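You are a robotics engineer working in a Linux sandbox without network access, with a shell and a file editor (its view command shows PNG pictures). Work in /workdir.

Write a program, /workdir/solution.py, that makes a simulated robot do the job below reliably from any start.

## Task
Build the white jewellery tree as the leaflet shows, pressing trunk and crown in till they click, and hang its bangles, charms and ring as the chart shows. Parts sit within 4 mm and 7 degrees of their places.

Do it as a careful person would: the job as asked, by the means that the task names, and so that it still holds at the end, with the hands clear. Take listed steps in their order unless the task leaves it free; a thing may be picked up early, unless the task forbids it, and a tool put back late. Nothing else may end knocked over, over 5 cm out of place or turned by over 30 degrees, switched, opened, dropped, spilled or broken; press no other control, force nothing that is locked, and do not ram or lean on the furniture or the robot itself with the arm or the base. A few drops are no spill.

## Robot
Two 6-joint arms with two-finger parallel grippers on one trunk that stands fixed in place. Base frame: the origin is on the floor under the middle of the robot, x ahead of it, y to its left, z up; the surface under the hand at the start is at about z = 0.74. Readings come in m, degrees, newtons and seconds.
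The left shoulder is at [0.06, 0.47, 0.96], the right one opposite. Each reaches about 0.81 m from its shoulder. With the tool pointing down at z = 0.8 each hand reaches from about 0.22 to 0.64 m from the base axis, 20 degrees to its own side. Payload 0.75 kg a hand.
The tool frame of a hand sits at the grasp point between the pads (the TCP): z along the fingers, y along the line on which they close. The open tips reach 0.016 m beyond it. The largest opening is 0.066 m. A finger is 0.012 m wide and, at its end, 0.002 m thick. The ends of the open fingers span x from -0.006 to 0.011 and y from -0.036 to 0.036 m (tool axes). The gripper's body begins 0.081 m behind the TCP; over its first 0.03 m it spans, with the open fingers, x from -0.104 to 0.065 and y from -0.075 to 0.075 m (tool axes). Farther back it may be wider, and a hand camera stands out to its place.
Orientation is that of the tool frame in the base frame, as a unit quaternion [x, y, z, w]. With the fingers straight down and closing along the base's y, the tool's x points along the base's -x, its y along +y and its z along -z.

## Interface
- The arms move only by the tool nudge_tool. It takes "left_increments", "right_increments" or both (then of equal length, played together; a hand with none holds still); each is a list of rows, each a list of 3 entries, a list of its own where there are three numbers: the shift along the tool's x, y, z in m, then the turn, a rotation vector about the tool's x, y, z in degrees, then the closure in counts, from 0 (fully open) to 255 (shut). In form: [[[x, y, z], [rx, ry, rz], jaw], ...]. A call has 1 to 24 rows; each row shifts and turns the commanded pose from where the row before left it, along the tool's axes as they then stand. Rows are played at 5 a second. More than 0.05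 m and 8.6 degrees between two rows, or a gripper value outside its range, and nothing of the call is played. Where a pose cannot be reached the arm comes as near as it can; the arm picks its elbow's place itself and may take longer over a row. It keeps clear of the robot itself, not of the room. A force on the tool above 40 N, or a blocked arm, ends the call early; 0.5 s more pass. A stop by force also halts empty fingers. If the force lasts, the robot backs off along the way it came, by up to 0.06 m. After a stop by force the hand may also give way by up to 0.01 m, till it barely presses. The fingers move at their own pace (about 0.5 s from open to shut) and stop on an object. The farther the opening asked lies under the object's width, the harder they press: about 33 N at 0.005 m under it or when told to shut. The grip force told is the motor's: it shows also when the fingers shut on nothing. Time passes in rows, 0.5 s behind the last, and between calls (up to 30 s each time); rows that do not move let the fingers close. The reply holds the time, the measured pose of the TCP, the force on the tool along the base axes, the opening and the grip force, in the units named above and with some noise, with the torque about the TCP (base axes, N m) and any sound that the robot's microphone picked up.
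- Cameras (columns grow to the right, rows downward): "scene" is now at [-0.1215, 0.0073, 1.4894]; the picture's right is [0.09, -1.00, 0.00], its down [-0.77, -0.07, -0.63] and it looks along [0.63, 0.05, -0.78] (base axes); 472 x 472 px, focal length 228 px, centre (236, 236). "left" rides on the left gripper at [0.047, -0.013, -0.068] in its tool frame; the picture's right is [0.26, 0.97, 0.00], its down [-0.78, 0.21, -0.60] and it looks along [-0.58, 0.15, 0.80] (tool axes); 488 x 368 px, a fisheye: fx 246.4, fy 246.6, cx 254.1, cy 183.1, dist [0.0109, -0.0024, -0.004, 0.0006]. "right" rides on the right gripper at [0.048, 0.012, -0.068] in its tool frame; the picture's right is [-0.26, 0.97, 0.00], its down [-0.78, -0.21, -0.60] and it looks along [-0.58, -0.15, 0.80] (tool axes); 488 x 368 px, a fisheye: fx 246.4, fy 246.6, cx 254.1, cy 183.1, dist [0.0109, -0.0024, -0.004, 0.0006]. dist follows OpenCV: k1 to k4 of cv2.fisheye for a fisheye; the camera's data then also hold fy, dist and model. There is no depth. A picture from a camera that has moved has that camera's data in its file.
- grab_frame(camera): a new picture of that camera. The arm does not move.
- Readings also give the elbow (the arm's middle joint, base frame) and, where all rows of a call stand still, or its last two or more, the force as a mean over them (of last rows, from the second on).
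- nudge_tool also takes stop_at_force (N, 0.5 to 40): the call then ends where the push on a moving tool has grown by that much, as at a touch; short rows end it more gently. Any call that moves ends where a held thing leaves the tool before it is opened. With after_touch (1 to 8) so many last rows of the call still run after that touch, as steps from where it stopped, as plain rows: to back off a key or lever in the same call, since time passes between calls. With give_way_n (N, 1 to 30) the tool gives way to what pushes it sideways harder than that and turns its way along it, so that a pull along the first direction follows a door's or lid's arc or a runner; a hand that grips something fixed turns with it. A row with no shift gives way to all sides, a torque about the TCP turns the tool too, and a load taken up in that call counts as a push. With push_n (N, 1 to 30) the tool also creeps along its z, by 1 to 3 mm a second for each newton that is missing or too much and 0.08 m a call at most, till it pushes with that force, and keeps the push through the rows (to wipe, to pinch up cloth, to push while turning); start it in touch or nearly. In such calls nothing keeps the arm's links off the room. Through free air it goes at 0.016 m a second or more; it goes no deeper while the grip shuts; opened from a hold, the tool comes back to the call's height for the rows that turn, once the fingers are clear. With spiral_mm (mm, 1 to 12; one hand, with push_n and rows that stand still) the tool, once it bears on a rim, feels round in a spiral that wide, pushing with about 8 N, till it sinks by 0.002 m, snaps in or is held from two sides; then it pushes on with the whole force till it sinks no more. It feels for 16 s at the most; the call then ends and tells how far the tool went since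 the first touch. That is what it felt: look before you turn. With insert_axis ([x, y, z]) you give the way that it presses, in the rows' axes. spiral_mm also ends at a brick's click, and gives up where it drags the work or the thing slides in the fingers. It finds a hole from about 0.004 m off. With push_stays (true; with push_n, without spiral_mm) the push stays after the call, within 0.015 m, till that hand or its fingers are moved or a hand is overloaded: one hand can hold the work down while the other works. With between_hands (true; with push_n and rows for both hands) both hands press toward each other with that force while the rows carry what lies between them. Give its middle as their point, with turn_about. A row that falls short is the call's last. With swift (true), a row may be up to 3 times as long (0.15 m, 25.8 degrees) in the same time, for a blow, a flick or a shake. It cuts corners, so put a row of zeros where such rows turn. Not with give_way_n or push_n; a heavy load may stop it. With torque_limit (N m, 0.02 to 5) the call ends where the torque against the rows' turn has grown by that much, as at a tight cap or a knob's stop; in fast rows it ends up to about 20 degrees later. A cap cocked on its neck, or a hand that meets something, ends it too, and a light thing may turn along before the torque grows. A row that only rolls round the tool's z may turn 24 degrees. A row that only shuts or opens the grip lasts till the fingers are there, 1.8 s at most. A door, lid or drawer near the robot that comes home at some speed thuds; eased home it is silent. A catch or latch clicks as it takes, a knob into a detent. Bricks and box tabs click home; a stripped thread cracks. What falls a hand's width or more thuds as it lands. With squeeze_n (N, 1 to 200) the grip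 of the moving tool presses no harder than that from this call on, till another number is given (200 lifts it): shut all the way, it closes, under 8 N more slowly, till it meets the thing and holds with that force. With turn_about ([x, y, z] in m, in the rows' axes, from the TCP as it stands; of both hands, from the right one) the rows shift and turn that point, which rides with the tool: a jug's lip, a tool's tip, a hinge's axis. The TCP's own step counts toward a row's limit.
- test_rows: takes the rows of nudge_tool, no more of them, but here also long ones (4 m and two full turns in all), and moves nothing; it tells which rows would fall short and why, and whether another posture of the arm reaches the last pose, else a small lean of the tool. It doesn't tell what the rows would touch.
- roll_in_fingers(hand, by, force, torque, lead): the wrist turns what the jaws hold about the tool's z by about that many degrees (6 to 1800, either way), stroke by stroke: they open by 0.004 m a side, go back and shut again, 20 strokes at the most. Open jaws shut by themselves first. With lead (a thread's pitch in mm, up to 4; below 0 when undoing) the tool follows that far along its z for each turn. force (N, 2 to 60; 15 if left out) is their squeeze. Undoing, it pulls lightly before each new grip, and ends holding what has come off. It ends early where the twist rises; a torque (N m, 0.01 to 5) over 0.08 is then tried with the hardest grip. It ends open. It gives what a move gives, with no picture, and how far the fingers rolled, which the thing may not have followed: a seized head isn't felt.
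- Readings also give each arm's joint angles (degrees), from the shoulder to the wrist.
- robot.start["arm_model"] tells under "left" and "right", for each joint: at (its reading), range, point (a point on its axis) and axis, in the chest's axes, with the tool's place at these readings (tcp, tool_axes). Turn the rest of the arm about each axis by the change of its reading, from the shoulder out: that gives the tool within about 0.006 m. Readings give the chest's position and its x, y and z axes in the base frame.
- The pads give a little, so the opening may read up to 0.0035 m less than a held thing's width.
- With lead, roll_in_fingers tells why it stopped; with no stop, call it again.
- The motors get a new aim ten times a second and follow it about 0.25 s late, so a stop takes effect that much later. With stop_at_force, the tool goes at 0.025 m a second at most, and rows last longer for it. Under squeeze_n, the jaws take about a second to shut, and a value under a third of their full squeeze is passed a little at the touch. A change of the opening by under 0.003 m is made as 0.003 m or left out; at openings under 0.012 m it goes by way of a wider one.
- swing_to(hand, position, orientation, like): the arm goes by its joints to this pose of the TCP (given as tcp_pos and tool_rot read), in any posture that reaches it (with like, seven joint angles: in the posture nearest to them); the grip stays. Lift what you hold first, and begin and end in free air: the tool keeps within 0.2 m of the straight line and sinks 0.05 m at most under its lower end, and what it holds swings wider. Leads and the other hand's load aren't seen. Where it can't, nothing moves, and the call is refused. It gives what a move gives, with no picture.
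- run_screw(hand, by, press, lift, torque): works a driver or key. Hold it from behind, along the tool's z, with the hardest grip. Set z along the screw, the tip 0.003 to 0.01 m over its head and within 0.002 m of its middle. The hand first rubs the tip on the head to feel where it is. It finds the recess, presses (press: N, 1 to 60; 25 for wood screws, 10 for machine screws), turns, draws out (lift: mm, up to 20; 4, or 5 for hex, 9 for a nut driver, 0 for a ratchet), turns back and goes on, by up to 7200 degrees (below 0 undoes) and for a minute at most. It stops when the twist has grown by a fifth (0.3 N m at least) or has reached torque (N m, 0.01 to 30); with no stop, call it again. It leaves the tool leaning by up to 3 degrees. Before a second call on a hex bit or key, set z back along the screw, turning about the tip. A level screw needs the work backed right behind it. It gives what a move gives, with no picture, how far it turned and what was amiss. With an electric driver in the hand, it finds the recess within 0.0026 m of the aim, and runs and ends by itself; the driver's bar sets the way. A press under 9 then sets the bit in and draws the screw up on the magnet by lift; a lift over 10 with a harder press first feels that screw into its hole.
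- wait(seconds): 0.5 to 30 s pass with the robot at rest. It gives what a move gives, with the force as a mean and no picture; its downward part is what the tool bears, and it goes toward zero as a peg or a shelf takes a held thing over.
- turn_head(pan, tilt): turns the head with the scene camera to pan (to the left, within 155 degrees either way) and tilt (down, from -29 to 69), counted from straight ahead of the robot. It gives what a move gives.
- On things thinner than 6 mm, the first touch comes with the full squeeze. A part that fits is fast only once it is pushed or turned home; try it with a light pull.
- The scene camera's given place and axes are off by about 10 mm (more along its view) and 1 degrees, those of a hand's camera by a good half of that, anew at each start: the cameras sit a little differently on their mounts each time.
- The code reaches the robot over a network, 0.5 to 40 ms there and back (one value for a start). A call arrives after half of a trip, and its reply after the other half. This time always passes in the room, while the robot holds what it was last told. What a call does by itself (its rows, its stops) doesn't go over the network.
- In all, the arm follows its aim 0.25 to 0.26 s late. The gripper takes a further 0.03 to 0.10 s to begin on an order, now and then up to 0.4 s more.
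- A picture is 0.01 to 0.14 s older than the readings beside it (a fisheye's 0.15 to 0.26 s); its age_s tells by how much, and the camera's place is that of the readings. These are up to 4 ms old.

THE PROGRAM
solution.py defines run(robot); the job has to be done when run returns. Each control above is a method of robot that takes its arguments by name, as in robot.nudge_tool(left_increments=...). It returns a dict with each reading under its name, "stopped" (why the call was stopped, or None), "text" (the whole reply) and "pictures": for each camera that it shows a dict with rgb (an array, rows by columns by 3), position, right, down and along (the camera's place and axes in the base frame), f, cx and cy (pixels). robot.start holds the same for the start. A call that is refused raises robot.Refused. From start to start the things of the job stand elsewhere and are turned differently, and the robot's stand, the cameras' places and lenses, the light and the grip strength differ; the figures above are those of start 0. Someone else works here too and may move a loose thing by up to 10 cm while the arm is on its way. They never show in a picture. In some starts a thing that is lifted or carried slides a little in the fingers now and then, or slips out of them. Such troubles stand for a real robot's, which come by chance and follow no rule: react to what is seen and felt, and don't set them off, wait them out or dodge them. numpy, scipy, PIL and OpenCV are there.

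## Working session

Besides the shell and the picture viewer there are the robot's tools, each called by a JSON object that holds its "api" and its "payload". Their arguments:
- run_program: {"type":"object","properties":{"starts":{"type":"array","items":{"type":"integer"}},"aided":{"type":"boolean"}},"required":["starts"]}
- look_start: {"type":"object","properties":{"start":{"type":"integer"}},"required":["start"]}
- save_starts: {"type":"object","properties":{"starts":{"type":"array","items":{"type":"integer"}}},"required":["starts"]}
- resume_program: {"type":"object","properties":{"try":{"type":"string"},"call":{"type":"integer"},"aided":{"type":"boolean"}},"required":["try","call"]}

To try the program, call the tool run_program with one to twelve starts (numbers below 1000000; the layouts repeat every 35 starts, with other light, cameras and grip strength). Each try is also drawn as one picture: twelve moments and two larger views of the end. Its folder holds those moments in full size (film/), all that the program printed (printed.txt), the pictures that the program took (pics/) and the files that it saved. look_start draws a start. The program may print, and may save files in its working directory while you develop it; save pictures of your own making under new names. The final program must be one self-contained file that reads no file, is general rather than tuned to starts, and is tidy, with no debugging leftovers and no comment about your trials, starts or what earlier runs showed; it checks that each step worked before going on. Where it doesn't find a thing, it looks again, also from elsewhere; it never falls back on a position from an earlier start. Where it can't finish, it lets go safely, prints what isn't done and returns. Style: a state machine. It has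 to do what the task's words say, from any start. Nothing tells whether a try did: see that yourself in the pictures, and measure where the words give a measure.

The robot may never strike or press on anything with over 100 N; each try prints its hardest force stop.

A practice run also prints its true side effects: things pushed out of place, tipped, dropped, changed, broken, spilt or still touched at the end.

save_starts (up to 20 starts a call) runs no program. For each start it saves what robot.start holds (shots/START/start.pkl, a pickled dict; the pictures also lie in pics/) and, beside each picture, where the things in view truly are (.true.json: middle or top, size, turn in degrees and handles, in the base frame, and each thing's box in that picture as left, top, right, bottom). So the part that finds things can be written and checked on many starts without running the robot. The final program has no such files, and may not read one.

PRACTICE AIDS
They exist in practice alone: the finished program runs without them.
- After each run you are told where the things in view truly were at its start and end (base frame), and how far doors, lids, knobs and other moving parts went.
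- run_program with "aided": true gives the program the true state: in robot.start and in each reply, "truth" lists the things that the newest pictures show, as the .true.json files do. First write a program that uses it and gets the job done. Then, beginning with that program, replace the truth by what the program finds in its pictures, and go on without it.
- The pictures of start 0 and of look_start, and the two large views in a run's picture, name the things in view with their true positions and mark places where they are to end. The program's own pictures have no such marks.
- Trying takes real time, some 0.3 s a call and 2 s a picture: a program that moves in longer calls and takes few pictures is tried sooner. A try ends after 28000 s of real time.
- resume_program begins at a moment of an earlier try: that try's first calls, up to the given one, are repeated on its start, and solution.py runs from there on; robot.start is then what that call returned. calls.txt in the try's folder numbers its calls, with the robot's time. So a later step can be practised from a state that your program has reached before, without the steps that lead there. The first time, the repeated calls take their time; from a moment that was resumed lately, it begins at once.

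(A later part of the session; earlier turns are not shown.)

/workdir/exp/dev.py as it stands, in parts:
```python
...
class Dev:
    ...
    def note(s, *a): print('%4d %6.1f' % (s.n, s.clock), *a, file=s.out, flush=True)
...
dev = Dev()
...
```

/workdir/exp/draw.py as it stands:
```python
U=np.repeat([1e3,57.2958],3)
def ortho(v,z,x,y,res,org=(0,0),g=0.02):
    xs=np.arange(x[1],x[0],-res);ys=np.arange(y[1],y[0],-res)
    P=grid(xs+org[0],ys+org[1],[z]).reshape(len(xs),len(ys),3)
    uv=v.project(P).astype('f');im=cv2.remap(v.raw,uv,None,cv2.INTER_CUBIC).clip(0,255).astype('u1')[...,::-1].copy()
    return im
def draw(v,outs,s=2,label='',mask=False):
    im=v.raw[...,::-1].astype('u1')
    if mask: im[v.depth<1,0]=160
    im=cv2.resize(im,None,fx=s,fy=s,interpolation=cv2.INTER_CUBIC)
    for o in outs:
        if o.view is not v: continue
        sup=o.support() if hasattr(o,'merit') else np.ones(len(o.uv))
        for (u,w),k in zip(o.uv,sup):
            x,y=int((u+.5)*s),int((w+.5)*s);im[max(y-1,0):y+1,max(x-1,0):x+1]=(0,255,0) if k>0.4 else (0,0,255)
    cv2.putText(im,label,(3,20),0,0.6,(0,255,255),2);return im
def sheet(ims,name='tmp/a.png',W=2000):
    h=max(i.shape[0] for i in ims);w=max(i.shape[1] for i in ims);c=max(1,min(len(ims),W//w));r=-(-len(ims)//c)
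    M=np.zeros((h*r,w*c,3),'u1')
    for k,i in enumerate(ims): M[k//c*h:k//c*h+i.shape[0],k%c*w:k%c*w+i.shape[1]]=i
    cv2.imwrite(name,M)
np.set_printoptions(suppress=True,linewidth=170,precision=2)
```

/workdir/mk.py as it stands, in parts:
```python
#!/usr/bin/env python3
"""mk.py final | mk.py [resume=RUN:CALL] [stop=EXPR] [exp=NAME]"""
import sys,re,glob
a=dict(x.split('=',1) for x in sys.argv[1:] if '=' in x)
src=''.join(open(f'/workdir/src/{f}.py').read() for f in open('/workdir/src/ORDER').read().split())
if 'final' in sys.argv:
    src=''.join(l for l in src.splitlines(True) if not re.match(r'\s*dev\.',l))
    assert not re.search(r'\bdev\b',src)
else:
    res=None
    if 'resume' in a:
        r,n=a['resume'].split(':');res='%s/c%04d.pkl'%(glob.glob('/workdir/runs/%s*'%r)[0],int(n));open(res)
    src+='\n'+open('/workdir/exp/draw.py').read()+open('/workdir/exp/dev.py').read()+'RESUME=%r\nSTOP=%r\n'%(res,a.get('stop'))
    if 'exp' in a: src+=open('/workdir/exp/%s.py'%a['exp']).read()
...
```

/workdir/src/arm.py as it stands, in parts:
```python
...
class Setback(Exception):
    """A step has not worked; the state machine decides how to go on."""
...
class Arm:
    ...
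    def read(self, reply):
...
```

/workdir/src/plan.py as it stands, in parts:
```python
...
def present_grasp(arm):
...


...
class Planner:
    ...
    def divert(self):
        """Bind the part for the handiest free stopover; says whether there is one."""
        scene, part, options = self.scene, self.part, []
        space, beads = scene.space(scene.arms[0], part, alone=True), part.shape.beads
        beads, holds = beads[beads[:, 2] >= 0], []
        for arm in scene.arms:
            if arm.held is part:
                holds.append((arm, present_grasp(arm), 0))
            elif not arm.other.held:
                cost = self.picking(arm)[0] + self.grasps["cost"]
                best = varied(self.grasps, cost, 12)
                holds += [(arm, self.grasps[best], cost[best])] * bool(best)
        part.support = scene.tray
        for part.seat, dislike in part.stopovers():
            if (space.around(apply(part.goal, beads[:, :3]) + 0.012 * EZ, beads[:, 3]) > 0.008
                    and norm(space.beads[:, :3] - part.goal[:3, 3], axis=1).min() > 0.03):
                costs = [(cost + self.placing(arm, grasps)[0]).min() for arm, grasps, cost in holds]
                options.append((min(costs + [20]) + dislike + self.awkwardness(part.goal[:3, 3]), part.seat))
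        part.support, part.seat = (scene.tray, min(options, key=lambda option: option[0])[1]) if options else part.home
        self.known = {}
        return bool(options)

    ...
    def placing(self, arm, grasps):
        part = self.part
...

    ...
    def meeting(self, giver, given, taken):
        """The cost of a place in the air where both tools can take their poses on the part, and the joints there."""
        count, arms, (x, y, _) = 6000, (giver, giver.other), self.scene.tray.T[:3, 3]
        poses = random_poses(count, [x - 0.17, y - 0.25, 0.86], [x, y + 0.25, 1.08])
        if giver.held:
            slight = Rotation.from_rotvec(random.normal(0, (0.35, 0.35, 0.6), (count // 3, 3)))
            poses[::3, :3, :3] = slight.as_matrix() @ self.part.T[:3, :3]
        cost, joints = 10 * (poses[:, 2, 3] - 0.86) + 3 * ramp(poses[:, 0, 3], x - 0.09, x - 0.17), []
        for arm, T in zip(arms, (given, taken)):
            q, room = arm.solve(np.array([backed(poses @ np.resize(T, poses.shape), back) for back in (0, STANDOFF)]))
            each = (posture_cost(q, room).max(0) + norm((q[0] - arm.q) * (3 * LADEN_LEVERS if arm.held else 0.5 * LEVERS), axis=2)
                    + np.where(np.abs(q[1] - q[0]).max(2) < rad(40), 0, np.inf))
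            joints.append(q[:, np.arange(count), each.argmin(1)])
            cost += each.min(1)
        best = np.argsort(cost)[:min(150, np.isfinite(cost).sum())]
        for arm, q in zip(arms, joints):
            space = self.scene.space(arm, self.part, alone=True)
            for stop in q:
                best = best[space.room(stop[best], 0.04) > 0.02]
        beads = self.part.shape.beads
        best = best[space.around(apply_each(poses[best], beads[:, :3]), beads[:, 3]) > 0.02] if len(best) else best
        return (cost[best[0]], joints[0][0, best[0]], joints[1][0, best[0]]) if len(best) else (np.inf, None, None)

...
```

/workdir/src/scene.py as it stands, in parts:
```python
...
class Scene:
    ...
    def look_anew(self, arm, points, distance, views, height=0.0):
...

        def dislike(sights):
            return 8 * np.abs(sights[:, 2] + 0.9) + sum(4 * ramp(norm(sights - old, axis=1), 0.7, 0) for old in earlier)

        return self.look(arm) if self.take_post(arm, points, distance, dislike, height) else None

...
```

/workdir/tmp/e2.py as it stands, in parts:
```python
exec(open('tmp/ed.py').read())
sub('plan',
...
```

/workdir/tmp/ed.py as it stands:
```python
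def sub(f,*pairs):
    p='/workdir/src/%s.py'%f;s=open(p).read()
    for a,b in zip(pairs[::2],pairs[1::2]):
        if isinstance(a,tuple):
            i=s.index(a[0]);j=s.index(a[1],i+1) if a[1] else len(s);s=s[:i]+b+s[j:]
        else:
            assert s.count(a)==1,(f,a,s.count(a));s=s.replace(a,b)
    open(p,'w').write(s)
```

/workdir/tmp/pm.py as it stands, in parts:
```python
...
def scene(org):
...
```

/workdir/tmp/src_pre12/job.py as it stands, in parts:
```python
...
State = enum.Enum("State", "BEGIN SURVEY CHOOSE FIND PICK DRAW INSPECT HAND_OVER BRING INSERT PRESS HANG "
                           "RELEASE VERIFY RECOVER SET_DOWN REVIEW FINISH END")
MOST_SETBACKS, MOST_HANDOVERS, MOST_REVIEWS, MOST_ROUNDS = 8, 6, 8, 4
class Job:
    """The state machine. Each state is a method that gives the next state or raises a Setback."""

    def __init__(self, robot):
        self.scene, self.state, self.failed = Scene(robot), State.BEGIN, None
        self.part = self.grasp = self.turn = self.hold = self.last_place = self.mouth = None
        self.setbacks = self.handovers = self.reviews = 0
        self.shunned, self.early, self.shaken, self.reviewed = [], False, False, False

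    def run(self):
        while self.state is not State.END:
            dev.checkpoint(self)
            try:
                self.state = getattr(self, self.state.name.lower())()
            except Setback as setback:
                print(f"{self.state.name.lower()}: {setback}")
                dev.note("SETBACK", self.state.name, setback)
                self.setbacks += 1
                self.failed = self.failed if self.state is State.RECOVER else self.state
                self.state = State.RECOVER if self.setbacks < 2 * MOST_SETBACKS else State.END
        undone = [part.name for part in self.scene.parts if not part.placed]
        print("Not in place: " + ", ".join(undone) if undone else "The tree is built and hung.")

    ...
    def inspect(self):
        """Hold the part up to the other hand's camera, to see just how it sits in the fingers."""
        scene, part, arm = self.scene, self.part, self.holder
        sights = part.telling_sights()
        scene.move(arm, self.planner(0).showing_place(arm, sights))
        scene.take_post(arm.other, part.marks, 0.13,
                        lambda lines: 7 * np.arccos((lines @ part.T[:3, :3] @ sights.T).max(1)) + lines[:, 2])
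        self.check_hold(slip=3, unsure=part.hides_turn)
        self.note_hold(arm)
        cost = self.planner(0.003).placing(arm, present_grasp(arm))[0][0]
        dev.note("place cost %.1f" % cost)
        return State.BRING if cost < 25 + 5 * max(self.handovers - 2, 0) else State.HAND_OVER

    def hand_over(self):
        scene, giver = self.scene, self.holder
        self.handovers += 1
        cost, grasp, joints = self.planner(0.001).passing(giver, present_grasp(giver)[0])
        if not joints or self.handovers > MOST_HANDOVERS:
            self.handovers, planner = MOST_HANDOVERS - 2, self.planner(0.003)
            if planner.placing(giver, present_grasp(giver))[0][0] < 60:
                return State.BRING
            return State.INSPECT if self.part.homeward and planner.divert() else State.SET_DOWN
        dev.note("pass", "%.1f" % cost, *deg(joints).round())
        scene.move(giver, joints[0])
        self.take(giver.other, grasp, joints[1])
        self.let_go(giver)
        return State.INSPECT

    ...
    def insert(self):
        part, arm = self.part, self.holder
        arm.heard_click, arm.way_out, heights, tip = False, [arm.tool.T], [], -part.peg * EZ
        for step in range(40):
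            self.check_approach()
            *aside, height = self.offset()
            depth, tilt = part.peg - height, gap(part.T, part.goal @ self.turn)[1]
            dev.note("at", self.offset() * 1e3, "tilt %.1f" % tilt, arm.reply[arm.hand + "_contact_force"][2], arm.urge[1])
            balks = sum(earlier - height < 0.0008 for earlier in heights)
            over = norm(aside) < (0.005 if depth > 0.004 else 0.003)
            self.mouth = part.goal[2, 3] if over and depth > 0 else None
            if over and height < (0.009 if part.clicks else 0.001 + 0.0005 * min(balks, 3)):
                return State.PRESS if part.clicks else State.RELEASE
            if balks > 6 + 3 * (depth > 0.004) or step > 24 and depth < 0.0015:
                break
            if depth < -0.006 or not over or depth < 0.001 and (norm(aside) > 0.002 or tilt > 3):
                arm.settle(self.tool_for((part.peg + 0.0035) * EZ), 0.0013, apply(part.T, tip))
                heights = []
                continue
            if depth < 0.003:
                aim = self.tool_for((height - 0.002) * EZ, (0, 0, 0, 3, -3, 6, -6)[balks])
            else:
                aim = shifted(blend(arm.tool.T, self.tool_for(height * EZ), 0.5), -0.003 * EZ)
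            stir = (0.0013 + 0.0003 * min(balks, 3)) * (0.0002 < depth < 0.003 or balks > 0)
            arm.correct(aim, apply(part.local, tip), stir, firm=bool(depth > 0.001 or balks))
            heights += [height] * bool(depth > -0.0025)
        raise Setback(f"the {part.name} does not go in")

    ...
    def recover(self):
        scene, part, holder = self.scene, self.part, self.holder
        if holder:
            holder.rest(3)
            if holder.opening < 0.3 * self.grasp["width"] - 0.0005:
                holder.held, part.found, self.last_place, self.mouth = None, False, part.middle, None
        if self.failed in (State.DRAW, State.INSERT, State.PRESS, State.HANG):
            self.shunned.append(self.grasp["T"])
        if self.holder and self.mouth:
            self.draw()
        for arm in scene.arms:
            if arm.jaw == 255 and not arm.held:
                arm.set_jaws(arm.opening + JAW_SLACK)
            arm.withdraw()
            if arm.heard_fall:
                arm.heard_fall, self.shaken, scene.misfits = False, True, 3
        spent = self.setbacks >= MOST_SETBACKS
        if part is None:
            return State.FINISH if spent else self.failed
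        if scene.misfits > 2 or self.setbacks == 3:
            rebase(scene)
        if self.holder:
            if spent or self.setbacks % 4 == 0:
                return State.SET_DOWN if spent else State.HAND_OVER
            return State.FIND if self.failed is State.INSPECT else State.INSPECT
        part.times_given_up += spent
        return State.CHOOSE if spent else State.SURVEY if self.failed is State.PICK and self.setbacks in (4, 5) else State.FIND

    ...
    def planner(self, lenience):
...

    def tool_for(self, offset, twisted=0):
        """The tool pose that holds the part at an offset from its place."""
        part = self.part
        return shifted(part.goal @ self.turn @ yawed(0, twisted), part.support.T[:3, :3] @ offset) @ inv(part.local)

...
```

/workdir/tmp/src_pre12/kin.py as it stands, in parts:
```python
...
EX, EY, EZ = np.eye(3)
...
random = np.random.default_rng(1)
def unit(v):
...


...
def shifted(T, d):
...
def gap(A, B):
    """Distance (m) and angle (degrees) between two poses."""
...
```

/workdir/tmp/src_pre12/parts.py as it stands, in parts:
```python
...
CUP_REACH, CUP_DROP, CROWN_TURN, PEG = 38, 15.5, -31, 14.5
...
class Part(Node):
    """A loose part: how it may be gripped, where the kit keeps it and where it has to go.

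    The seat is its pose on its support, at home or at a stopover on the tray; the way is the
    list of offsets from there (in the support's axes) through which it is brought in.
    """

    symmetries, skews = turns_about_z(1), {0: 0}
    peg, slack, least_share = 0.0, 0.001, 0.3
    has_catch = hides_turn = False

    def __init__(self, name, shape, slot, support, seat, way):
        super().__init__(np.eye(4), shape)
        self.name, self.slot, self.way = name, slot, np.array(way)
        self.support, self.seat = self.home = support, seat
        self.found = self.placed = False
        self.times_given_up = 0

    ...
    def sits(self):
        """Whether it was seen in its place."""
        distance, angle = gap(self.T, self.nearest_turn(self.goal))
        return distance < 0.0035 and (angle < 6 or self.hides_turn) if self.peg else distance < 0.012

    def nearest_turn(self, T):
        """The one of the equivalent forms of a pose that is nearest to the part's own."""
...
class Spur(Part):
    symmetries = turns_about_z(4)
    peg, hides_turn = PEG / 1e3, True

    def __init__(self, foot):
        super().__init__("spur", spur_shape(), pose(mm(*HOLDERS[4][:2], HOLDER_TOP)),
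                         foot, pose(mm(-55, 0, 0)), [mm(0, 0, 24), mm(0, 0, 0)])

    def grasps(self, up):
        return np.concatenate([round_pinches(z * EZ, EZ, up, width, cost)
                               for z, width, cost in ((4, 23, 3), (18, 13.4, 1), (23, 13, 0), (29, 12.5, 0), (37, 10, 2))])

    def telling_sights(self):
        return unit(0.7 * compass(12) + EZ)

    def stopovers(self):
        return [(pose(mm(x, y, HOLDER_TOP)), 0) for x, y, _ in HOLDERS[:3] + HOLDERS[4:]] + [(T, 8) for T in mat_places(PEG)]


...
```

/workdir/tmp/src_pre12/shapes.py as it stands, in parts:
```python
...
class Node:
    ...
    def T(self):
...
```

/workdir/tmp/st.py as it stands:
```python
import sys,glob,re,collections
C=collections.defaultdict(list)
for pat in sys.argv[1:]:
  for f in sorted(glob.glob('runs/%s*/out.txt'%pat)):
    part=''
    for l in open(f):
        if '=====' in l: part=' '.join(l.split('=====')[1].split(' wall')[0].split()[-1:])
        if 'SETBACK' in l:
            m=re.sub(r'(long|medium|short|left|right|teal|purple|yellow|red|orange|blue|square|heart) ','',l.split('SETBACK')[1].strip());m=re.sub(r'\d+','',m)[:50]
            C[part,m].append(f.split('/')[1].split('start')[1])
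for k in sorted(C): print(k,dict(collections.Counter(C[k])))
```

```bash
cd /workdir; export OMP_NUM_THREADS=1 OPENBLAS_NUM_THREADS=1; cat > tmp/e3.py <<'E'
exec(open('tmp/ed.py').read())
sub('plan',
'count, arms, (x, y, _) = 6000, (giver, giver.other), self.scene.tray.T[:3, 3]','count, arms, x = 6000, (giver, giver.other), self.scene.tray.T[0, 3]',
'[x - 0.17, y - 0.25, 0.86], [x, y + 0.25, 1.08]','[x - 0.17, -0.21, 0.86], [x, 0.21, 1.08]',
'''                options.append((min(costs + [20]) + dislike''','''                options.append((min(costs + [indirect]) + dislike''',
'''        part.support = scene.tray
        for part.seat''','''        part.support, indirect = scene.tray, 60 if any(arm.held for arm in scene.arms) else 20
        for part.seat''')
sub('parts',
'''        """Whether it was seen in its place."""
        distance, angle = gap(self.T, self.nearest_turn(self.goal))
''','''        """Whether it was seen in its place. A peg that seems to lie deeper than its seat is home."""
        sunk = np.clip((self.goal - self.T)[2, 3], 0, self.peg)
        distance, angle = gap(shifted(self.T, sunk * EZ), self.nearest_turn(self.goal))
''',
'    peg, slack, least_share = 0.0, 0.001, 0.3\n','    peg, slack, free_fall, least_share = 0.0, 0.001, 0.0025, 0.3\n    trial_twists = (0, 0, 0, 3, -3, 6, -6)\n',
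'    peg, hides_turn = PEG / 1e3, True\n','    peg, free_fall, hides_turn = PEG / 1e3, 0.0095, True\n    trial_twists = (0, 0, 4, -4, 8, -8, 0)\n',
'''    list of offsets from there (in the support's axes) through which it is brought in.
''','''    list of offsets from there (in the support's axes) through which it is brought in. A peg that
    balks is tried with each of the twists (degrees), and slides home by itself over its free fall.
''')
sub('job',
'if over and height < (0.009 if part.clicks else 0.001 + 0.0005 * min(balks, 3)):','if over and height < (0.009 if part.clicks else np.interp(balks, (0, 3), (0.001, part.free_fall))):',
'(0, 0, 0, 3, -3, 6, -6)[balks]','part.trial_twists[balks]',
('            self.handovers, planner = MOST_HANDOVERS - 2','        dev.note("pass"'),
'''            self.handovers, homeward = MOST_HANDOVERS - 2, self.part.homeward
            if self.placing_cost() < 60 or self.planner(0.003).divert() and self.placing_cost() < 60:
                return State.BRING
            return State.INSPECT if homeward and not self.part.homeward else State.SET_DOWN
''',
'''        cost = self.planner(0.003).placing(arm, present_grasp(arm))[0][0]
        dev.note("place cost %.1f" % cost)
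        return State.BRING if cost < 25''','''        dev.note("place cost %.1f" % self.placing_cost())
        return State.BRING if self.placing_cost() < 25''',
'''    def tool_for(self''','''    def placing_cost(self):
        return self.planner(0.003).placing(self.holder, present_grasp(self.holder))[0][0]

    def tool_for(self''',
'''
        def dislike(sights):
            return 5 * np.abs(sights[:, :2] @ unit(own[:2])) + 6 * np.abs(sights[:, 2] + 0.45) + 4 * (1 - np.abs(sights @ across))
''','''        whim = 5 * unit(random.normal(size=3)) * (self.setbacks > 0)

        def dislike(sights):
            return (5 * np.abs(sights[:, :2] @ unit(own[:2])) + 6 * np.abs(sights[:, 2] + 0.45)
                    + 4 * (1 - np.abs(sights @ across)) + sights @ whim)
''',
'''            except Setback as setback:
                print''','''            except (Setback, ValueError, IndexError, cv2.error) as setback:
                dev.note("" if isinstance(setback, Setback) else "BUG " + traceback.format_exc())
                print''',
'''Each state is a method that gives the next state or raises a Setback."""''','''Each state is a method that gives the next state or raises a Setback.

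    A reckoning that breaks down on what the cameras show counts as a setback too.
    """''',
'if spent or self.setbacks % 4 == 0:','if spent or self.setbacks % 3 == 0:')
E
python3 tmp/e3.py; cat tmp/smoke.py
python3 tmp/smoke.py 026_start69 > tmp/o1 2>&1 & python3 tmp/smoke.py 026_start96 > tmp/o2 2>&1; wait; tail -20 tmp/o1 | cut -c1-200; tail -8 tmp/o2 | cut -c1-200
```

```text
exec(open('tmp/lib.py').read())
dev.show=lambda *a:0;dev.out=open('tmp/h.txt','w')
run=sys.argv[1];seen={};d=glob.glob('runs/%s*'%run)[0];last={}
for l in open(d+'/out.txt'):
    w=l.split()
    if '=====' in w: last[int(w[0])]=w[3]
for n,s in last.items(): seen.setdefault(s,[]).append(n)
for s,ns in seen.items():
    for n in sorted({ns[0],ns[len(ns)//2],ns[-1]}):
        job=dev.replay(run,n);t=time.time()
        try: r=getattr(job,job.state.name.lower())()
        except (Setback,Replay.End) as e: r=str(e)[:40]
        except Exception: r=traceback.format_exc()[-200:]
        print(s,n,r,'%.1f'%(time.time()-t),end=' | ')
    print()
BEGIN 0 State.SURVEY 3.0 | 
SURVEY 19 State.CHOOSE 15.4 | 
FIND 62 State.PICK 1.0 | FIND 195 State.PICK 0.6 | FIND 1326 State.PICK 0.9 | 
PICK 70 State.DRAW 4.9 | PICK 898 State.DRAW 3.5 | PICK 1740 State.DRAW 3.2 | 
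DRAW 77 State.INSPECT 0.0 | DRAW 977 State.INSPECT 0.1 | DRAW 1747 State.INSPECT 0.2 | 
INSPECT 82 diverged at 86: grab_frame for swing_to 0.7 | INSPECT 1035 diverged at 1042: grab_frame for swing_t 1.1 | INSPECT 1749 diverged at 1760: grab_frame for swing_t 6.1 | 
SET_DOWN 87 the spur had to be put down 4.0 | SET_DOWN 1047 the spur had to be put down 1.8 | SET_DOWN 1218 the spur had to be put down 4.3 | 
RECOVER 107 State.FIND 0.0 | RECOVER 1031 State.INSPECT 0.1 | RECOVER 1191 State.HAND_OVER 2.6 | 
HAND_OVER 137 diverged at 142: grab_frame for swing_to 2.2 | HAND_OVER 834 diverged at 837: grab_frame for swing_to 2.4 | HAND_OVER 1686 diverged at 1694: grab_frame for swing_t 5.1 | 
BRING 158 the right arm has not followed its path 1.5 | BRING 992 diverged at 998: grab_frame for nudge_to 5.5 | BRING 1761 the left arm has not followed its path 5.0 | 
INSERT 165 State.RELEASE 0.8 | INSERT 700 State.RELEASE 1.8 | INSERT 1278 State.RELEASE 2.1 | 
RELEASE 188 State.VERIFY 0.3 | RELEASE 962 State.VERIFY 0.2 | RELEASE 1782 State.VERIFY 0.3 | 
VERIFY 193 State.CHOOSE 0.3 | VERIFY 967 State.CHOOSE 0.5 | VERIFY 1787 State.CHOOSE 0.5 | 
PRESS 253 State.RELEASE 0.0 | PRESS 362 State.RELEASE 0.0 | PRESS 421 State.RELEASE 0.0 | 
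HANG 1354 State.RELEASE 0.7 | HANG 1560 State.RELEASE 1.1 | HANG 1768 State.RELEASE 1.1 | 
REVIEW 1789 State.CHOOSE 4.4 | 
FINISH 1807 State.END 0.2 | 
PRESS 114 State.RELEASE 0.0 | PRESS 229 State.RELEASE 0.0 | PRESS 308 State.RELEASE 0.0 | 
RELEASE 119 State.VERIFY 0.2 | RELEASE 1128 State.VERIFY 0.3 | RELEASE 1634 State.VERIFY 0.2 | 
VERIFY 124 State.CHOOSE 0.3 | VERIFY 1133 State.CHOOSE 0.4 | VERIFY 1639 State.CHOOSE 0.4 | 
HAND_OVER 265 the right arm has not followed its path 0.9 | HAND_OVER 936 the left arm has not followed its path 0.7 | HAND_OVER 1542 diverged at 1545: grab_frame for swing_t 2.9 | 
RECOVER 393 State.INSPECT 0.0 | RECOVER 539 State.HAND_OVER 1.7 | RECOVER 603 State.INSPECT 0.1 | 
HANG 1169 State.RELEASE 1.3 | HANG 1397 State.RELEASE 1.0 | HANG 1615 State.RELEASE 0.8 | 
REVIEW 1641 State.CHOOSE 5.1 | 
FINISH 1661 State.END 0.2 | 
```

```bash
cd /workdir; ./mk.py "stop=sum(p.times_given_up for p in job.scene.parts)>4 or dev.clock>3500"; rm -rf tmp/src_027; cp -r src tmp/src_027; python3 -m py_compile solution.py
```

```text
2980 lines
```

{"api": "run_program", "payload": {"starts": [51,76,78,79,80,81,82,84,85,89]}}

```text
start 51: the program ran to its end; ended at 2572 s after 1453 calls; force stops 0; side effects: none; picture: runs/027_start51/film.png
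truly, at the start (base frame, m): long bough middle [0.341, 0.281, 0.789], turned 90.0 degrees; purple resin bangle middle [0.575, -0.215, 0.783], turned 0.0 degrees; long bough middle [0.388, 0.281, 0.789], turned 90.0 degrees; teal resin bangle middle [0.575, -0.267, 0.783], turned 0.0 degrees; medium bough middle [0.435, 0.272, 0.789], turned 90.0 degrees; red resin bangle middle [0.575, -0.319, 0.783], turned 0.0 degrees; medium bough middle [0.482, 0.272, 0.789], turned 90.0 degrees; yellow resin bangle middle [0.483, -0.215, 0.783], turned 0.0 degrees; short bough middle [0.528, 0.263, 0.79], turned 90.0 degrees; blue resin bangle middle [0.483, -0.267, 0.783], turned 0.0 degrees; short bough middle [0.575, 0.263, 0.79], turned 90.0 degrees; orange resin bangle middle [0.483, -0.319, 0.783], turned 0.0 degrees; heart hoop charm middle [0.393, -0.3, 0.781], turned 0.0 degrees; square hoop charm middle [0.393, -0.345, 0.781], turned 0.0 degrees; ring spur middle [0.453, 0.151, 0.781], turned 83.0 degrees; green resin ring middle [0.268, -0.11, 0.745], turned 105.0 degrees
truly, at the end (base frame, m): long bough middle [0.551, -0.096, 0.869], turned -66.0 degrees; purple resin bangle middle [0.557, -0.108, 0.844], turned 22.0 degrees; long bough middle [0.47, 0.095, 0.869], turned 114.0 degrees; teal resin bangle middle [0.463, 0.107, 0.843], turned 23.0 degrees; medium bough middle [0.468, -0.085, 0.945], turned -116.0 degrees; red resin bangle middle [0.467, -0.089, 0.919], turned -24.0 degrees; medium bough middle [0.553, 0.084, 0.945], turned 64.0 degrees; yellow resin bangle middle [0.553, 0.089, 0.919], turned -33.0 degrees; short bough middle [0.541, -0.08, 1.005], turned -69.0 degrees; blue resin bangle middle [0.54, -0.077, 0.981], turned 21.0 degrees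; short bough middle [0.48, 0.079, 1.005], turned 111.0 degrees; orange resin bangle middle [0.48, 0.078, 0.98], turned 19.0 degrees; heart hoop charm middle [0.484, -0.042, 1.035], turned 148.0 degrees; square hoop charm middle [0.537, 0.042, 1.035], turned 148.0 degrees; ring spur middle [0.455, 0.0, 0.788], turned -180.0 degrees; green resin ring middle [0.455, 0.0, 0.785], turned -57.0 degrees
The tree is built and hung.

start 76: the program ran to its end; ended at 2341 s after 1445 calls; force stops 0; side effects: none; picture: runs/027_start76/film.png
truly, at the start (base frame, m): long bough middle [0.341, 0.331, 0.789], turned 90.0 degrees; purple resin bangle middle [0.575, -0.165, 0.783], turned 0.0 degrees; long bough middle [0.388, 0.331, 0.789], turned 90.0 degrees; teal resin bangle middle [0.575, -0.217, 0.783], turned 0.0 degrees; medium bough middle [0.435, 0.322, 0.789], turned 90.0 degrees; red resin bangle middle [0.575, -0.269, 0.783], turned 0.0 degrees; medium bough middle [0.482, 0.322, 0.789], turned 90.0 degrees; yellow resin bangle middle [0.483, -0.165, 0.783], turned 0.0 degrees; short bough middle [0.528, 0.313, 0.79], turned 90.0 degrees; blue resin bangle middle [0.483, -0.217, 0.783], turned 0.0 degrees; short bough middle [0.575, 0.313, 0.79], turned 90.0 degrees; orange resin bangle middle [0.483, -0.269, 0.783], turned 0.0 degrees; heart hoop charm middle [0.393, -0.25, 0.781], turned 0.0 degrees; square hoop charm middle [0.393, -0.295, 0.781], turned 0.0 degrees; ring spur middle [0.405, 0.214, 0.781], turned 129.0 degrees; green resin ring middle [0.371, -0.368, 0.745], turned -152.0 degrees
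truly, at the end (base frame, m): long bough middle [0.549, -0.046, 0.869], turned -67.0 degrees; purple resin bangle middle [0.556, -0.059, 0.844], turned 22.0 degrees; long bough middle [0.47, 0.145, 0.869], turned 113.0 degrees; teal resin bangle middle [0.464, 0.158, 0.844], turned 27.0 degrees; medium bough middle [0.466, -0.034, 0.945], turned -117.0 degrees; red resin bangle middle [0.465, -0.04, 0.919], turned -27.0 degrees; medium bough middle [0.554, 0.133, 0.945], turned 63.0 degrees; yellow resin bangle middle [0.555, 0.138, 0.919], turned 151.0 degrees; short bough middle [0.541, -0.03, 1.005], turned -69.0 degrees; blue resin bangle middle [0.541, -0.029, 0.98], turned 23.0 degrees; short bough middle [0.479, 0.129, 1.005], turned 111.0 degrees; orange resin bangle middle [0.48, 0.127, 0.98], turned 25.0 degrees; heart hoop charm middle [0.484, 0.009, 1.035], turned -31.0 degrees; square hoop charm middle [0.535, 0.09, 1.035], turned -36.0 degrees; ring spur middle [0.455, 0.049, 0.788], turned 90.0 degrees; green resin ring middle [0.456, 0.048, 0.785], turned -99.0 degrees
pick: the spur is not where it was
The tree is built and hung.

start 78: the program ran to its end; ended at 2576 s after 1544 calls; force stops 0; side effects: none; picture: runs/027_start78/film.png
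truly, at the start (base frame, m): long bough middle [0.441, 0.331, 0.789], turned 90.0 degrees; purple resin bangle middle [0.675, -0.165, 0.783], turned 0.0 degrees; long bough middle [0.488, 0.331, 0.789], turned 90.0 degrees; teal resin bangle middle [0.675, -0.217, 0.783], turned 0.0 degrees; medium bough middle [0.535, 0.322, 0.789], turned 90.0 degrees; red resin bangle middle [0.675, -0.269, 0.783], turned 0.0 degrees; medium bough middle [0.582, 0.322, 0.789], turned 90.0 degrees; yellow resin bangle middle [0.583, -0.165, 0.783], turned 0.0 degrees; short bough middle [0.628, 0.313, 0.79], turned 90.0 degrees; blue resin bangle middle [0.583, -0.217, 0.783], turned 0.0 degrees; short bough middle [0.675, 0.313, 0.79], turned 90.0 degrees; orange resin bangle middle [0.583, -0.269, 0.783], turned 0.0 degrees; heart hoop charm middle [0.493, -0.25, 0.781], turned 0.0 degrees; square hoop charm middle [0.493, -0.295, 0.781], turned 0.0 degrees; ring spur middle [0.64, 0.2, 0.781], turned -170.0 degrees; green resin ring middle [0.366, -0.155, 0.745], turned 134.0 degrees
truly, at the end (base frame, m): long bough middle [0.651, -0.046, 0.869], turned -66.0 degrees; purple resin bangle middle [0.659, -0.058, 0.843], turned 25.0 degrees; long bough middle [0.568, 0.144, 0.869], turned 114.0 degrees; teal resin bangle middle [0.561, 0.157, 0.843], turned -149.0 degrees; medium bough middle [0.566, -0.035, 0.945], turned -117.0 degrees; red resin bangle middle [0.566, -0.038, 0.92], turned -21.0 degrees; medium bough middle [0.653, 0.134, 0.945], turned 63.0 degrees; yellow resin bangle middle [0.654, 0.138, 0.92], turned 160.0 degrees; short bough middle [0.641, -0.03, 1.005], turned -68.0 degrees; blue resin bangle middle [0.641, -0.028, 0.98], turned 24.0 degrees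; short bough middle [0.578, 0.128, 1.005], turned 112.0 degrees; orange resin bangle middle [0.579, 0.127, 0.98], turned -171.0 degrees; heart hoop charm middle [0.583, 0.008, 1.035], turned -31.0 degrees; square hoop charm middle [0.635, 0.091, 1.035], turned 148.0 degrees; ring spur middle [0.555, 0.049, 0.788], turned 88.0 degrees; green resin ring middle [0.554, 0.048, 0.785], turned -115.0 degrees
pick: the spur is not where it was
The tree is built and hung.

start 79: the program ran to its end; ended at 2399 s after 1469 calls; force stops 0; side effects: none; picture: runs/027_start79/film.png
truly, at the start (base frame, m): long bough middle [0.341, 0.281, 0.789], turned 90.0 degrees; purple resin bangle middle [0.575, -0.215, 0.783], turned 0.0 degrees; long bough middle [0.388, 0.281, 0.789], turned 90.0 degrees; teal resin bangle middle [0.575, -0.267, 0.783], turned 0.0 degrees; medium bough middle [0.435, 0.272, 0.789], turned 90.0 degrees; red resin bangle middle [0.575, -0.319, 0.783], turned 0.0 degrees; medium bough middle [0.482, 0.272, 0.789], turned 90.0 degrees; yellow resin bangle middle [0.483, -0.215, 0.783], turned 0.0 degrees; short bough middle [0.528, 0.263, 0.79], turned 90.0 degrees; blue resin bangle middle [0.483, -0.267, 0.783], turned 0.0 degrees; short bough middle [0.575, 0.263, 0.79], turned 90.0 degrees; orange resin bangle middle [0.483, -0.319, 0.783], turned 0.0 degrees; heart hoop charm middle [0.393, -0.3, 0.781], turned 0.0 degrees; square hoop charm middle [0.393, -0.345, 0.781], turned 0.0 degrees; ring spur middle [0.614, 0.095, 0.77], turned 90.0 degrees; green resin ring middle [0.335, -0.456, 0.745], turned -153.0 degrees
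truly, at the end (base frame, m): long bough middle [0.554, -0.097, 0.869], turned -66.0 degrees; purple resin bangle middle [0.56, -0.11, 0.843], turned 25.0 degrees; long bough middle [0.471, 0.093, 0.869], turned 114.0 degrees; teal resin bangle middle [0.465, 0.105, 0.844], turned 23.0 degrees; medium bough middle [0.469, -0.087, 0.945], turned -116.0 degrees; red resin bangle middle [0.468, -0.092, 0.919], turned -24.0 degrees; medium bough middle [0.555, 0.082, 0.945], turned 64.0 degrees; yellow resin bangle middle [0.556, 0.087, 0.92], turned -6.0 degrees; short bough middle [0.545, -0.081, 1.005], turned -67.0 degrees; blue resin bangle middle [0.545, -0.079, 0.98], turned 21.0 degrees; short bough middle [0.48, 0.076, 1.005], turned 113.0 degrees; orange resin bangle middle [0.48, 0.077, 0.98], turned 26.0 degrees; heart hoop charm middle [0.488, -0.044, 1.035], turned -30.0 degrees; square hoop charm middle [0.537, 0.04, 1.035], turned -30.0 degrees; ring spur middle [0.457, -0.002, 0.788], turned 180.0 degrees; green resin ring middle [0.458, -0.002, 0.785], turned -73.0 degrees
The tree is built and hung.

start 80: the program ran to its end; ended at 2474 s after 1445 calls; force stops 0; side effects: none; picture: runs/027_start80/film.png
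truly, at the start (base frame, m): long bough middle [0.341, 0.281, 0.789], turned 90.0 degrees; purple resin bangle middle [0.575, -0.215, 0.783], turned 0.0 degrees; long bough middle [0.388, 0.281, 0.789], turned 90.0 degrees; teal resin bangle middle [0.575, -0.267, 0.783], turned 0.0 degrees; medium bough middle [0.435, 0.272, 0.789], turned 90.0 degrees; red resin bangle middle [0.575, -0.319, 0.783], turned 0.0 degrees; medium bough middle [0.482, 0.272, 0.789], turned 90.0 degrees; yellow resin bangle middle [0.483, -0.215, 0.783], turned 0.0 degrees; short bough middle [0.528, 0.263, 0.79], turned 90.0 degrees; blue resin bangle middle [0.483, -0.267, 0.783], turned 0.0 degrees; short bough middle [0.575, 0.263, 0.79], turned 90.0 degrees; orange resin bangle middle [0.483, -0.319, 0.783], turned 0.0 degrees; heart hoop charm middle [0.393, -0.3, 0.781], turned 0.0 degrees; square hoop charm middle [0.393, -0.345, 0.781], turned 0.0 degrees; ring spur middle [0.585, -0.107, 0.781], turned 53.0 degrees; green resin ring middle [0.497, -0.155, 0.756], turned 14.0 degrees
truly, at the end (base frame, m): long bough middle [0.552, -0.095, 0.869], turned -66.0 degrees; purple resin bangle middle [0.559, -0.109, 0.843], turned 23.0 degrees; long bough middle [0.47, 0.095, 0.869], turned 114.0 degrees; teal resin bangle middle [0.463, 0.107, 0.844], turned 24.0 degrees; medium bough middle [0.467, -0.084, 0.945], turned -117.0 degrees; red resin bangle middle [0.466, -0.09, 0.919], turned -27.0 degrees; medium bough middle [0.555, 0.084, 0.945], turned 63.0 degrees; yellow resin bangle middle [0.556, 0.089, 0.919], turned 128.0 degrees; short bough middle [0.543, -0.079, 1.005], turned -68.0 degrees; blue resin bangle middle [0.543, -0.079, 0.98], turned 22.0 degrees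; short bough middle [0.479, 0.079, 1.005], turned 112.0 degrees; orange resin bangle middle [0.48, 0.077, 0.98], turned 23.0 degrees; heart hoop charm middle [0.484, -0.044, 1.035], turned 149.0 degrees; square hoop charm middle [0.537, 0.041, 1.035], turned 148.0 degrees; ring spur middle [0.456, 0.0, 0.788], turned 179.0 degrees; green resin ring middle [0.455, 0.001, 0.785], turned 6.0 degrees
draw: stopped in row 5 (left hand): the held thing left the tool; the commanded pose is now the measured one
The tree is built and hung.

start 81: the program ran to its end; ended at 2262 s after 1414 calls; force stops 0; side effects: none; picture: runs/027_start81/film.png
truly, at the start (base frame, m): long bough middle [0.391, 0.281, 0.789], turned 90.0 degrees; purple resin bangle middle [0.625, -0.215, 0.783], turned 0.0 degrees; long bough middle [0.438, 0.281, 0.789], turned 90.0 degrees; teal resin bangle middle [0.625, -0.267, 0.783], turned 0.0 degrees; medium bough middle [0.485, 0.272, 0.789], turned 90.0 degrees; red resin bangle middle [0.625, -0.319, 0.783], turned 0.0 degrees; medium bough middle [0.532, 0.272, 0.789], turned 90.0 degrees; yellow resin bangle middle [0.533, -0.215, 0.783], turned 0.0 degrees; short bough middle [0.578, 0.263, 0.79], turned 90.0 degrees; blue resin bangle middle [0.533, -0.267, 0.783], turned 0.0 degrees; short bough middle [0.625, 0.263, 0.79], turned 90.0 degrees; orange resin bangle middle [0.533, -0.319, 0.783], turned 0.0 degrees; heart hoop charm middle [0.443, -0.3, 0.781], turned 0.0 degrees; square hoop charm middle [0.443, -0.345, 0.781], turned 0.0 degrees; ring spur middle [0.445, 0.099, 0.781], turned -64.0 degrees; long trunk piece middle [0.39, 0.13, 0.804], turned -90.0 degrees
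truly, at the end (base frame, m): long bough middle [0.6, -0.095, 0.869], turned -67.0 degrees; purple resin bangle middle [0.606, -0.107, 0.844], turned 22.0 degrees; long bough middle [0.519, 0.096, 0.869], turned 113.0 degrees; teal resin bangle middle [0.513, 0.109, 0.844], turned 24.0 degrees; medium bough middle [0.516, -0.083, 0.945], turned -117.0 degrees; red resin bangle middle [0.516, -0.087, 0.92], turned -25.0 degrees; medium bough middle [0.604, 0.084, 0.945], turned 63.0 degrees; yellow resin bangle middle [0.605, 0.09, 0.92], turned -3.0 degrees; short bough middle [0.592, -0.078, 1.005], turned -68.0 degrees; blue resin bangle middle [0.591, -0.077, 0.98], turned 21.0 degrees; short bough middle [0.528, 0.079, 1.005], turned 112.0 degrees; orange resin bangle middle [0.529, 0.077, 0.98], turned 23.0 degrees; heart hoop charm middle [0.535, -0.041, 1.035], turned -31.0 degrees; square hoop charm middle [0.584, 0.042, 1.035], turned 145.0 degrees; ring spur middle [0.504, 0.0, 0.788], turned 0.0 degrees; long trunk piece middle [0.56, 0.001, 0.81], turned -91.0 degrees
insert: the long right bough does not go in
The tree is built and hung.

start 82: the program ran to its end; ended at 2577 s after 1397 calls; force stops 0; side effects: none; picture: runs/027_start82/film.png
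truly, at the start (base frame, m): long bough middle [0.291, 0.181, 0.789], turned 90.0 degrees; purple resin bangle middle [0.525, -0.315, 0.783], turned 0.0 degrees; long bough middle [0.338, 0.181, 0.789], turned 90.0 degrees; teal resin bangle middle [0.525, -0.367, 0.783], turned 0.0 degrees; medium bough middle [0.385, 0.172, 0.789], turned 90.0 degrees; red resin bangle middle [0.525, -0.419, 0.783], turned 0.0 degrees; medium bough middle [0.432, 0.172, 0.789], turned 90.0 degrees; yellow resin bangle middle [0.433, -0.315, 0.783], turned 0.0 degrees; short bough middle [0.478, 0.163, 0.79], turned 90.0 degrees; blue resin bangle middle [0.433, -0.367, 0.783], turned 0.0 degrees; short bough middle [0.525, 0.163, 0.79], turned 90.0 degrees; orange resin bangle middle [0.433, -0.419, 0.783], turned 0.0 degrees; heart hoop charm middle [0.343, -0.4, 0.781], turned 0.0 degrees; square hoop charm middle [0.343, -0.445, 0.781], turned 0.0 degrees; ring spur middle [0.54, -0.001, 0.781], turned 171.0 degrees; green resin ring middle [0.538, -0.515, 0.745], turned 104.0 degrees
truly, at the end (base frame, m): long bough middle [0.503, -0.194, 0.869], turned -65.0 degrees; purple resin bangle middle [0.51, -0.206, 0.843], turned 25.0 degrees; long bough middle [0.418, -0.005, 0.869], turned 115.0 degrees; teal resin bangle middle [0.411, 0.006, 0.843], turned 23.0 degrees; medium bough middle [0.42, -0.185, 0.945], turned -115.0 degrees; red resin bangle middle [0.419, -0.191, 0.919], turned -22.0 degrees; medium bough middle [0.501, -0.014, 0.945], turned 65.0 degrees; yellow resin bangle middle [0.501, -0.011, 0.92], turned 157.0 degrees; short bough middle [0.494, -0.178, 1.005], turned -66.0 degrees; blue resin bangle middle [0.494, -0.177, 0.98], turned 26.0 degrees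; short bough middle [0.426, -0.022, 1.005], turned 114.0 degrees; orange resin bangle middle [0.426, -0.023, 0.98], turned 26.0 degrees; heart hoop charm middle [0.439, -0.144, 1.035], turned 153.0 degrees; square hoop charm middle [0.482, -0.056, 1.035], turned -26.0 degrees; ring spur middle [0.406, -0.1, 0.788], turned 88.0 degrees; green resin ring middle [0.407, -0.099, 0.785], turned 30.0 degrees
pick: the right arm has fallen short
The tree is built and hung.

start 84: the program ran to its end; ended at 2549 s after 1488 calls; force stops 0; side effects: none; picture: runs/027_start84/film.png
truly, at the start (base frame, m): long bough middle [0.341, 0.281, 0.789], turned 90.0 degrees; purple resin bangle middle [0.575, -0.215, 0.783], turned 0.0 degrees; long bough middle [0.388, 0.281, 0.789], turned 90.0 degrees; teal resin bangle middle [0.575, -0.267, 0.783], turned 0.0 degrees; medium bough middle [0.435, 0.272, 0.789], turned 90.0 degrees; red resin bangle middle [0.575, -0.319, 0.783], turned 0.0 degrees; medium bough middle [0.482, 0.272, 0.789], turned 90.0 degrees; yellow resin bangle middle [0.483, -0.215, 0.783], turned 0.0 degrees; short bough middle [0.528, 0.263, 0.79], turned 90.0 degrees; blue resin bangle middle [0.483, -0.267, 0.783], turned 0.0 degrees; short bough middle [0.575, 0.263, 0.79], turned 90.0 degrees; orange resin bangle middle [0.483, -0.319, 0.783], turned 0.0 degrees; heart hoop charm middle [0.393, -0.3, 0.781], turned 0.0 degrees; square hoop charm middle [0.393, -0.345, 0.781], turned 0.0 degrees; ring spur middle [0.61, 0.05, 0.781], turned 138.0 degrees; green resin ring middle [0.513, -0.165, 0.756], turned -174.0 degrees
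truly, at the end (base frame, m): long bough middle [0.555, -0.099, 0.869], turned -66.0 degrees; purple resin bangle middle [0.562, -0.112, 0.843], turned 24.0 degrees; long bough middle [0.474, 0.092, 0.869], turned 114.0 degrees; teal resin bangle middle [0.467, 0.103, 0.844], turned 22.0 degrees; medium bough middle [0.47, -0.088, 0.945], turned -117.0 degrees; red resin bangle middle [0.469, -0.093, 0.92], turned -26.0 degrees; medium bough middle [0.559, 0.08, 0.945], turned 63.0 degrees; yellow resin bangle middle [0.559, 0.083, 0.92], turned 133.0 degrees; short bough middle [0.546, -0.083, 1.005], turned -68.0 degrees; blue resin bangle middle [0.546, -0.082, 0.98], turned 20.0 degrees; short bough middle [0.483, 0.075, 1.005], turned 112.0 degrees; orange resin bangle middle [0.483, 0.074, 0.98], turned 21.0 degrees; heart hoop charm middle [0.49, -0.045, 1.035], turned -30.0 degrees; square hoop charm middle [0.54, 0.038, 1.035], turned 146.0 degrees; ring spur middle [0.459, -0.003, 0.788], turned 179.0 degrees; green resin ring middle [0.46, -0.004, 0.785], turned -61.0 degrees
pick: the spur is not where it was
The tree is built and hung.

start 85: the program ran to its end; ended at 2183 s after 1327 calls; force stops 0; side effects: none; picture: runs/027_start85/film.png
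truly, at the start (base frame, m): long bough middle [0.441, 0.231, 0.789], turned 90.0 degrees; purple resin bangle middle [0.675, -0.265, 0.783], turned 0.0 degrees; long bough middle [0.488, 0.231, 0.789], turned 90.0 degrees; teal resin bangle middle [0.675, -0.317, 0.783], turned 0.0 degrees; medium bough middle [0.535, 0.222, 0.789], turned 90.0 degrees; red resin bangle middle [0.675, -0.369, 0.783], turned 0.0 degrees; medium bough middle [0.582, 0.222, 0.789], turned 90.0 degrees; yellow resin bangle middle [0.583, -0.265, 0.783], turned 0.0 degrees; short bough middle [0.628, 0.213, 0.79], turned 90.0 degrees; blue resin bangle middle [0.583, -0.317, 0.783], turned 0.0 degrees; short bough middle [0.675, 0.213, 0.79], turned 90.0 degrees; orange resin bangle middle [0.583, -0.369, 0.783], turned 0.0 degrees; heart hoop charm middle [0.493, -0.35, 0.781], turned 0.0 degrees; square hoop charm middle [0.493, -0.395, 0.781], turned 0.0 degrees; ring spur middle [0.365, 0.095, 0.77], turned -85.0 degrees; green resin ring middle [0.366, -0.332, 0.745], turned 8.0 degrees
truly, at the end (base frame, m): long bough middle [0.654, -0.144, 0.869], turned -65.0 degrees; purple resin bangle middle [0.661, -0.157, 0.843], turned 26.0 degrees; long bough middle [0.567, 0.044, 0.869], turned 115.0 degrees; teal resin bangle middle [0.56, 0.056, 0.844], turned 23.0 degrees; medium bough middle [0.57, -0.136, 0.945], turned -114.0 degrees; red resin bangle middle [0.568, -0.141, 0.92], turned -24.0 degrees; medium bough middle [0.65, 0.036, 0.945], turned 66.0 degrees; yellow resin bangle middle [0.651, 0.04, 0.92], turned -23.0 degrees; short bough middle [0.643, -0.128, 1.005], turned -67.0 degrees; blue resin bangle middle [0.642, -0.126, 0.98], turned 24.0 degrees; short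 bough middle [0.577, 0.028, 1.005], turned 113.0 degrees; orange resin bangle middle [0.578, 0.025, 0.981], turned 24.0 degrees; heart hoop charm middle [0.586, -0.093, 1.035], turned -30.0 degrees; square hoop charm middle [0.634, -0.008, 1.035], turned 150.0 degrees; ring spur middle [0.555, -0.05, 0.788], turned -180.0 degrees; green resin ring middle [0.557, -0.05, 0.785], turned -63.0 degrees
draw: the short right bough does not come out
The tree is built and hung.

start 89: the program ran to its end; ended at 2504 s after 1417 calls; force stops 0; side effects: none; picture: runs/027_start89/film.png
truly, at the start (base frame, m): long bough middle [0.391, 0.231, 0.789], turned 90.0 degrees; purple resin bangle middle [0.625, -0.265, 0.783], turned 0.0 degrees; long bough middle [0.438, 0.231, 0.789], turned 90.0 degrees; teal resin bangle middle [0.625, -0.317, 0.783], turned 0.0 degrees; medium bough middle [0.485, 0.222, 0.789], turned 90.0 degrees; red resin bangle middle [0.625, -0.369, 0.783], turned 0.0 degrees; medium bough middle [0.532, 0.222, 0.789], turned 90.0 degrees; yellow resin bangle middle [0.533, -0.265, 0.783], turned 0.0 degrees; short bough middle [0.578, 0.213, 0.79], turned 90.0 degrees; blue resin bangle middle [0.533, -0.317, 0.783], turned 0.0 degrees; short bough middle [0.625, 0.213, 0.79], turned 90.0 degrees; orange resin bangle middle [0.533, -0.369, 0.783], turned 0.0 degrees; ring spur middle [0.674, 0.221, 0.77], turned -156.0 degrees; green resin ring middle [0.313, -0.356, 0.745], turned 35.0 degrees; long trunk piece middle [0.311, 0.029, 0.754], turned -113.0 degrees; medium trunk piece middle [0.643, -0.203, 0.761], turned 168.0 degrees
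truly, at the end (base frame, m): long bough middle [0.601, -0.145, 0.869], turned -66.0 degrees; purple resin bangle middle [0.608, -0.159, 0.844], turned 23.0 degrees; long bough middle [0.519, 0.046, 0.869], turned 114.0 degrees; teal resin bangle middle [0.513, 0.058, 0.843], turned 24.0 degrees; medium bough middle [0.518, -0.135, 0.945], turned -116.0 degrees; red resin bangle middle [0.517, -0.14, 0.919], turned -26.0 degrees; medium bough middle [0.602, 0.035, 0.945], turned 64.0 degrees; yellow resin bangle middle [0.603, 0.04, 0.92], turned -8.0 degrees; short bough middle [0.593, -0.128, 1.005], turned -67.0 degrees; blue resin bangle middle [0.593, -0.128, 0.98], turned 23.0 degrees; short bough middle [0.528, 0.029, 1.005], turned 113.0 degrees; orange resin bangle middle [0.528, 0.027, 0.98], turned 23.0 degrees; heart hoop charm middle [0.535, -0.092, 1.035], turned -31.0 degrees; square hoop charm middle [0.585, -0.007, 1.035], turned 150.0 degrees; ring spur middle [0.505, -0.05, 0.788], turned 180.0 degrees; green resin ring middle [0.506, -0.05, 0.785], turned 155.0 degrees
pick: the green ring is not where it was
The tree is built and hung.
```

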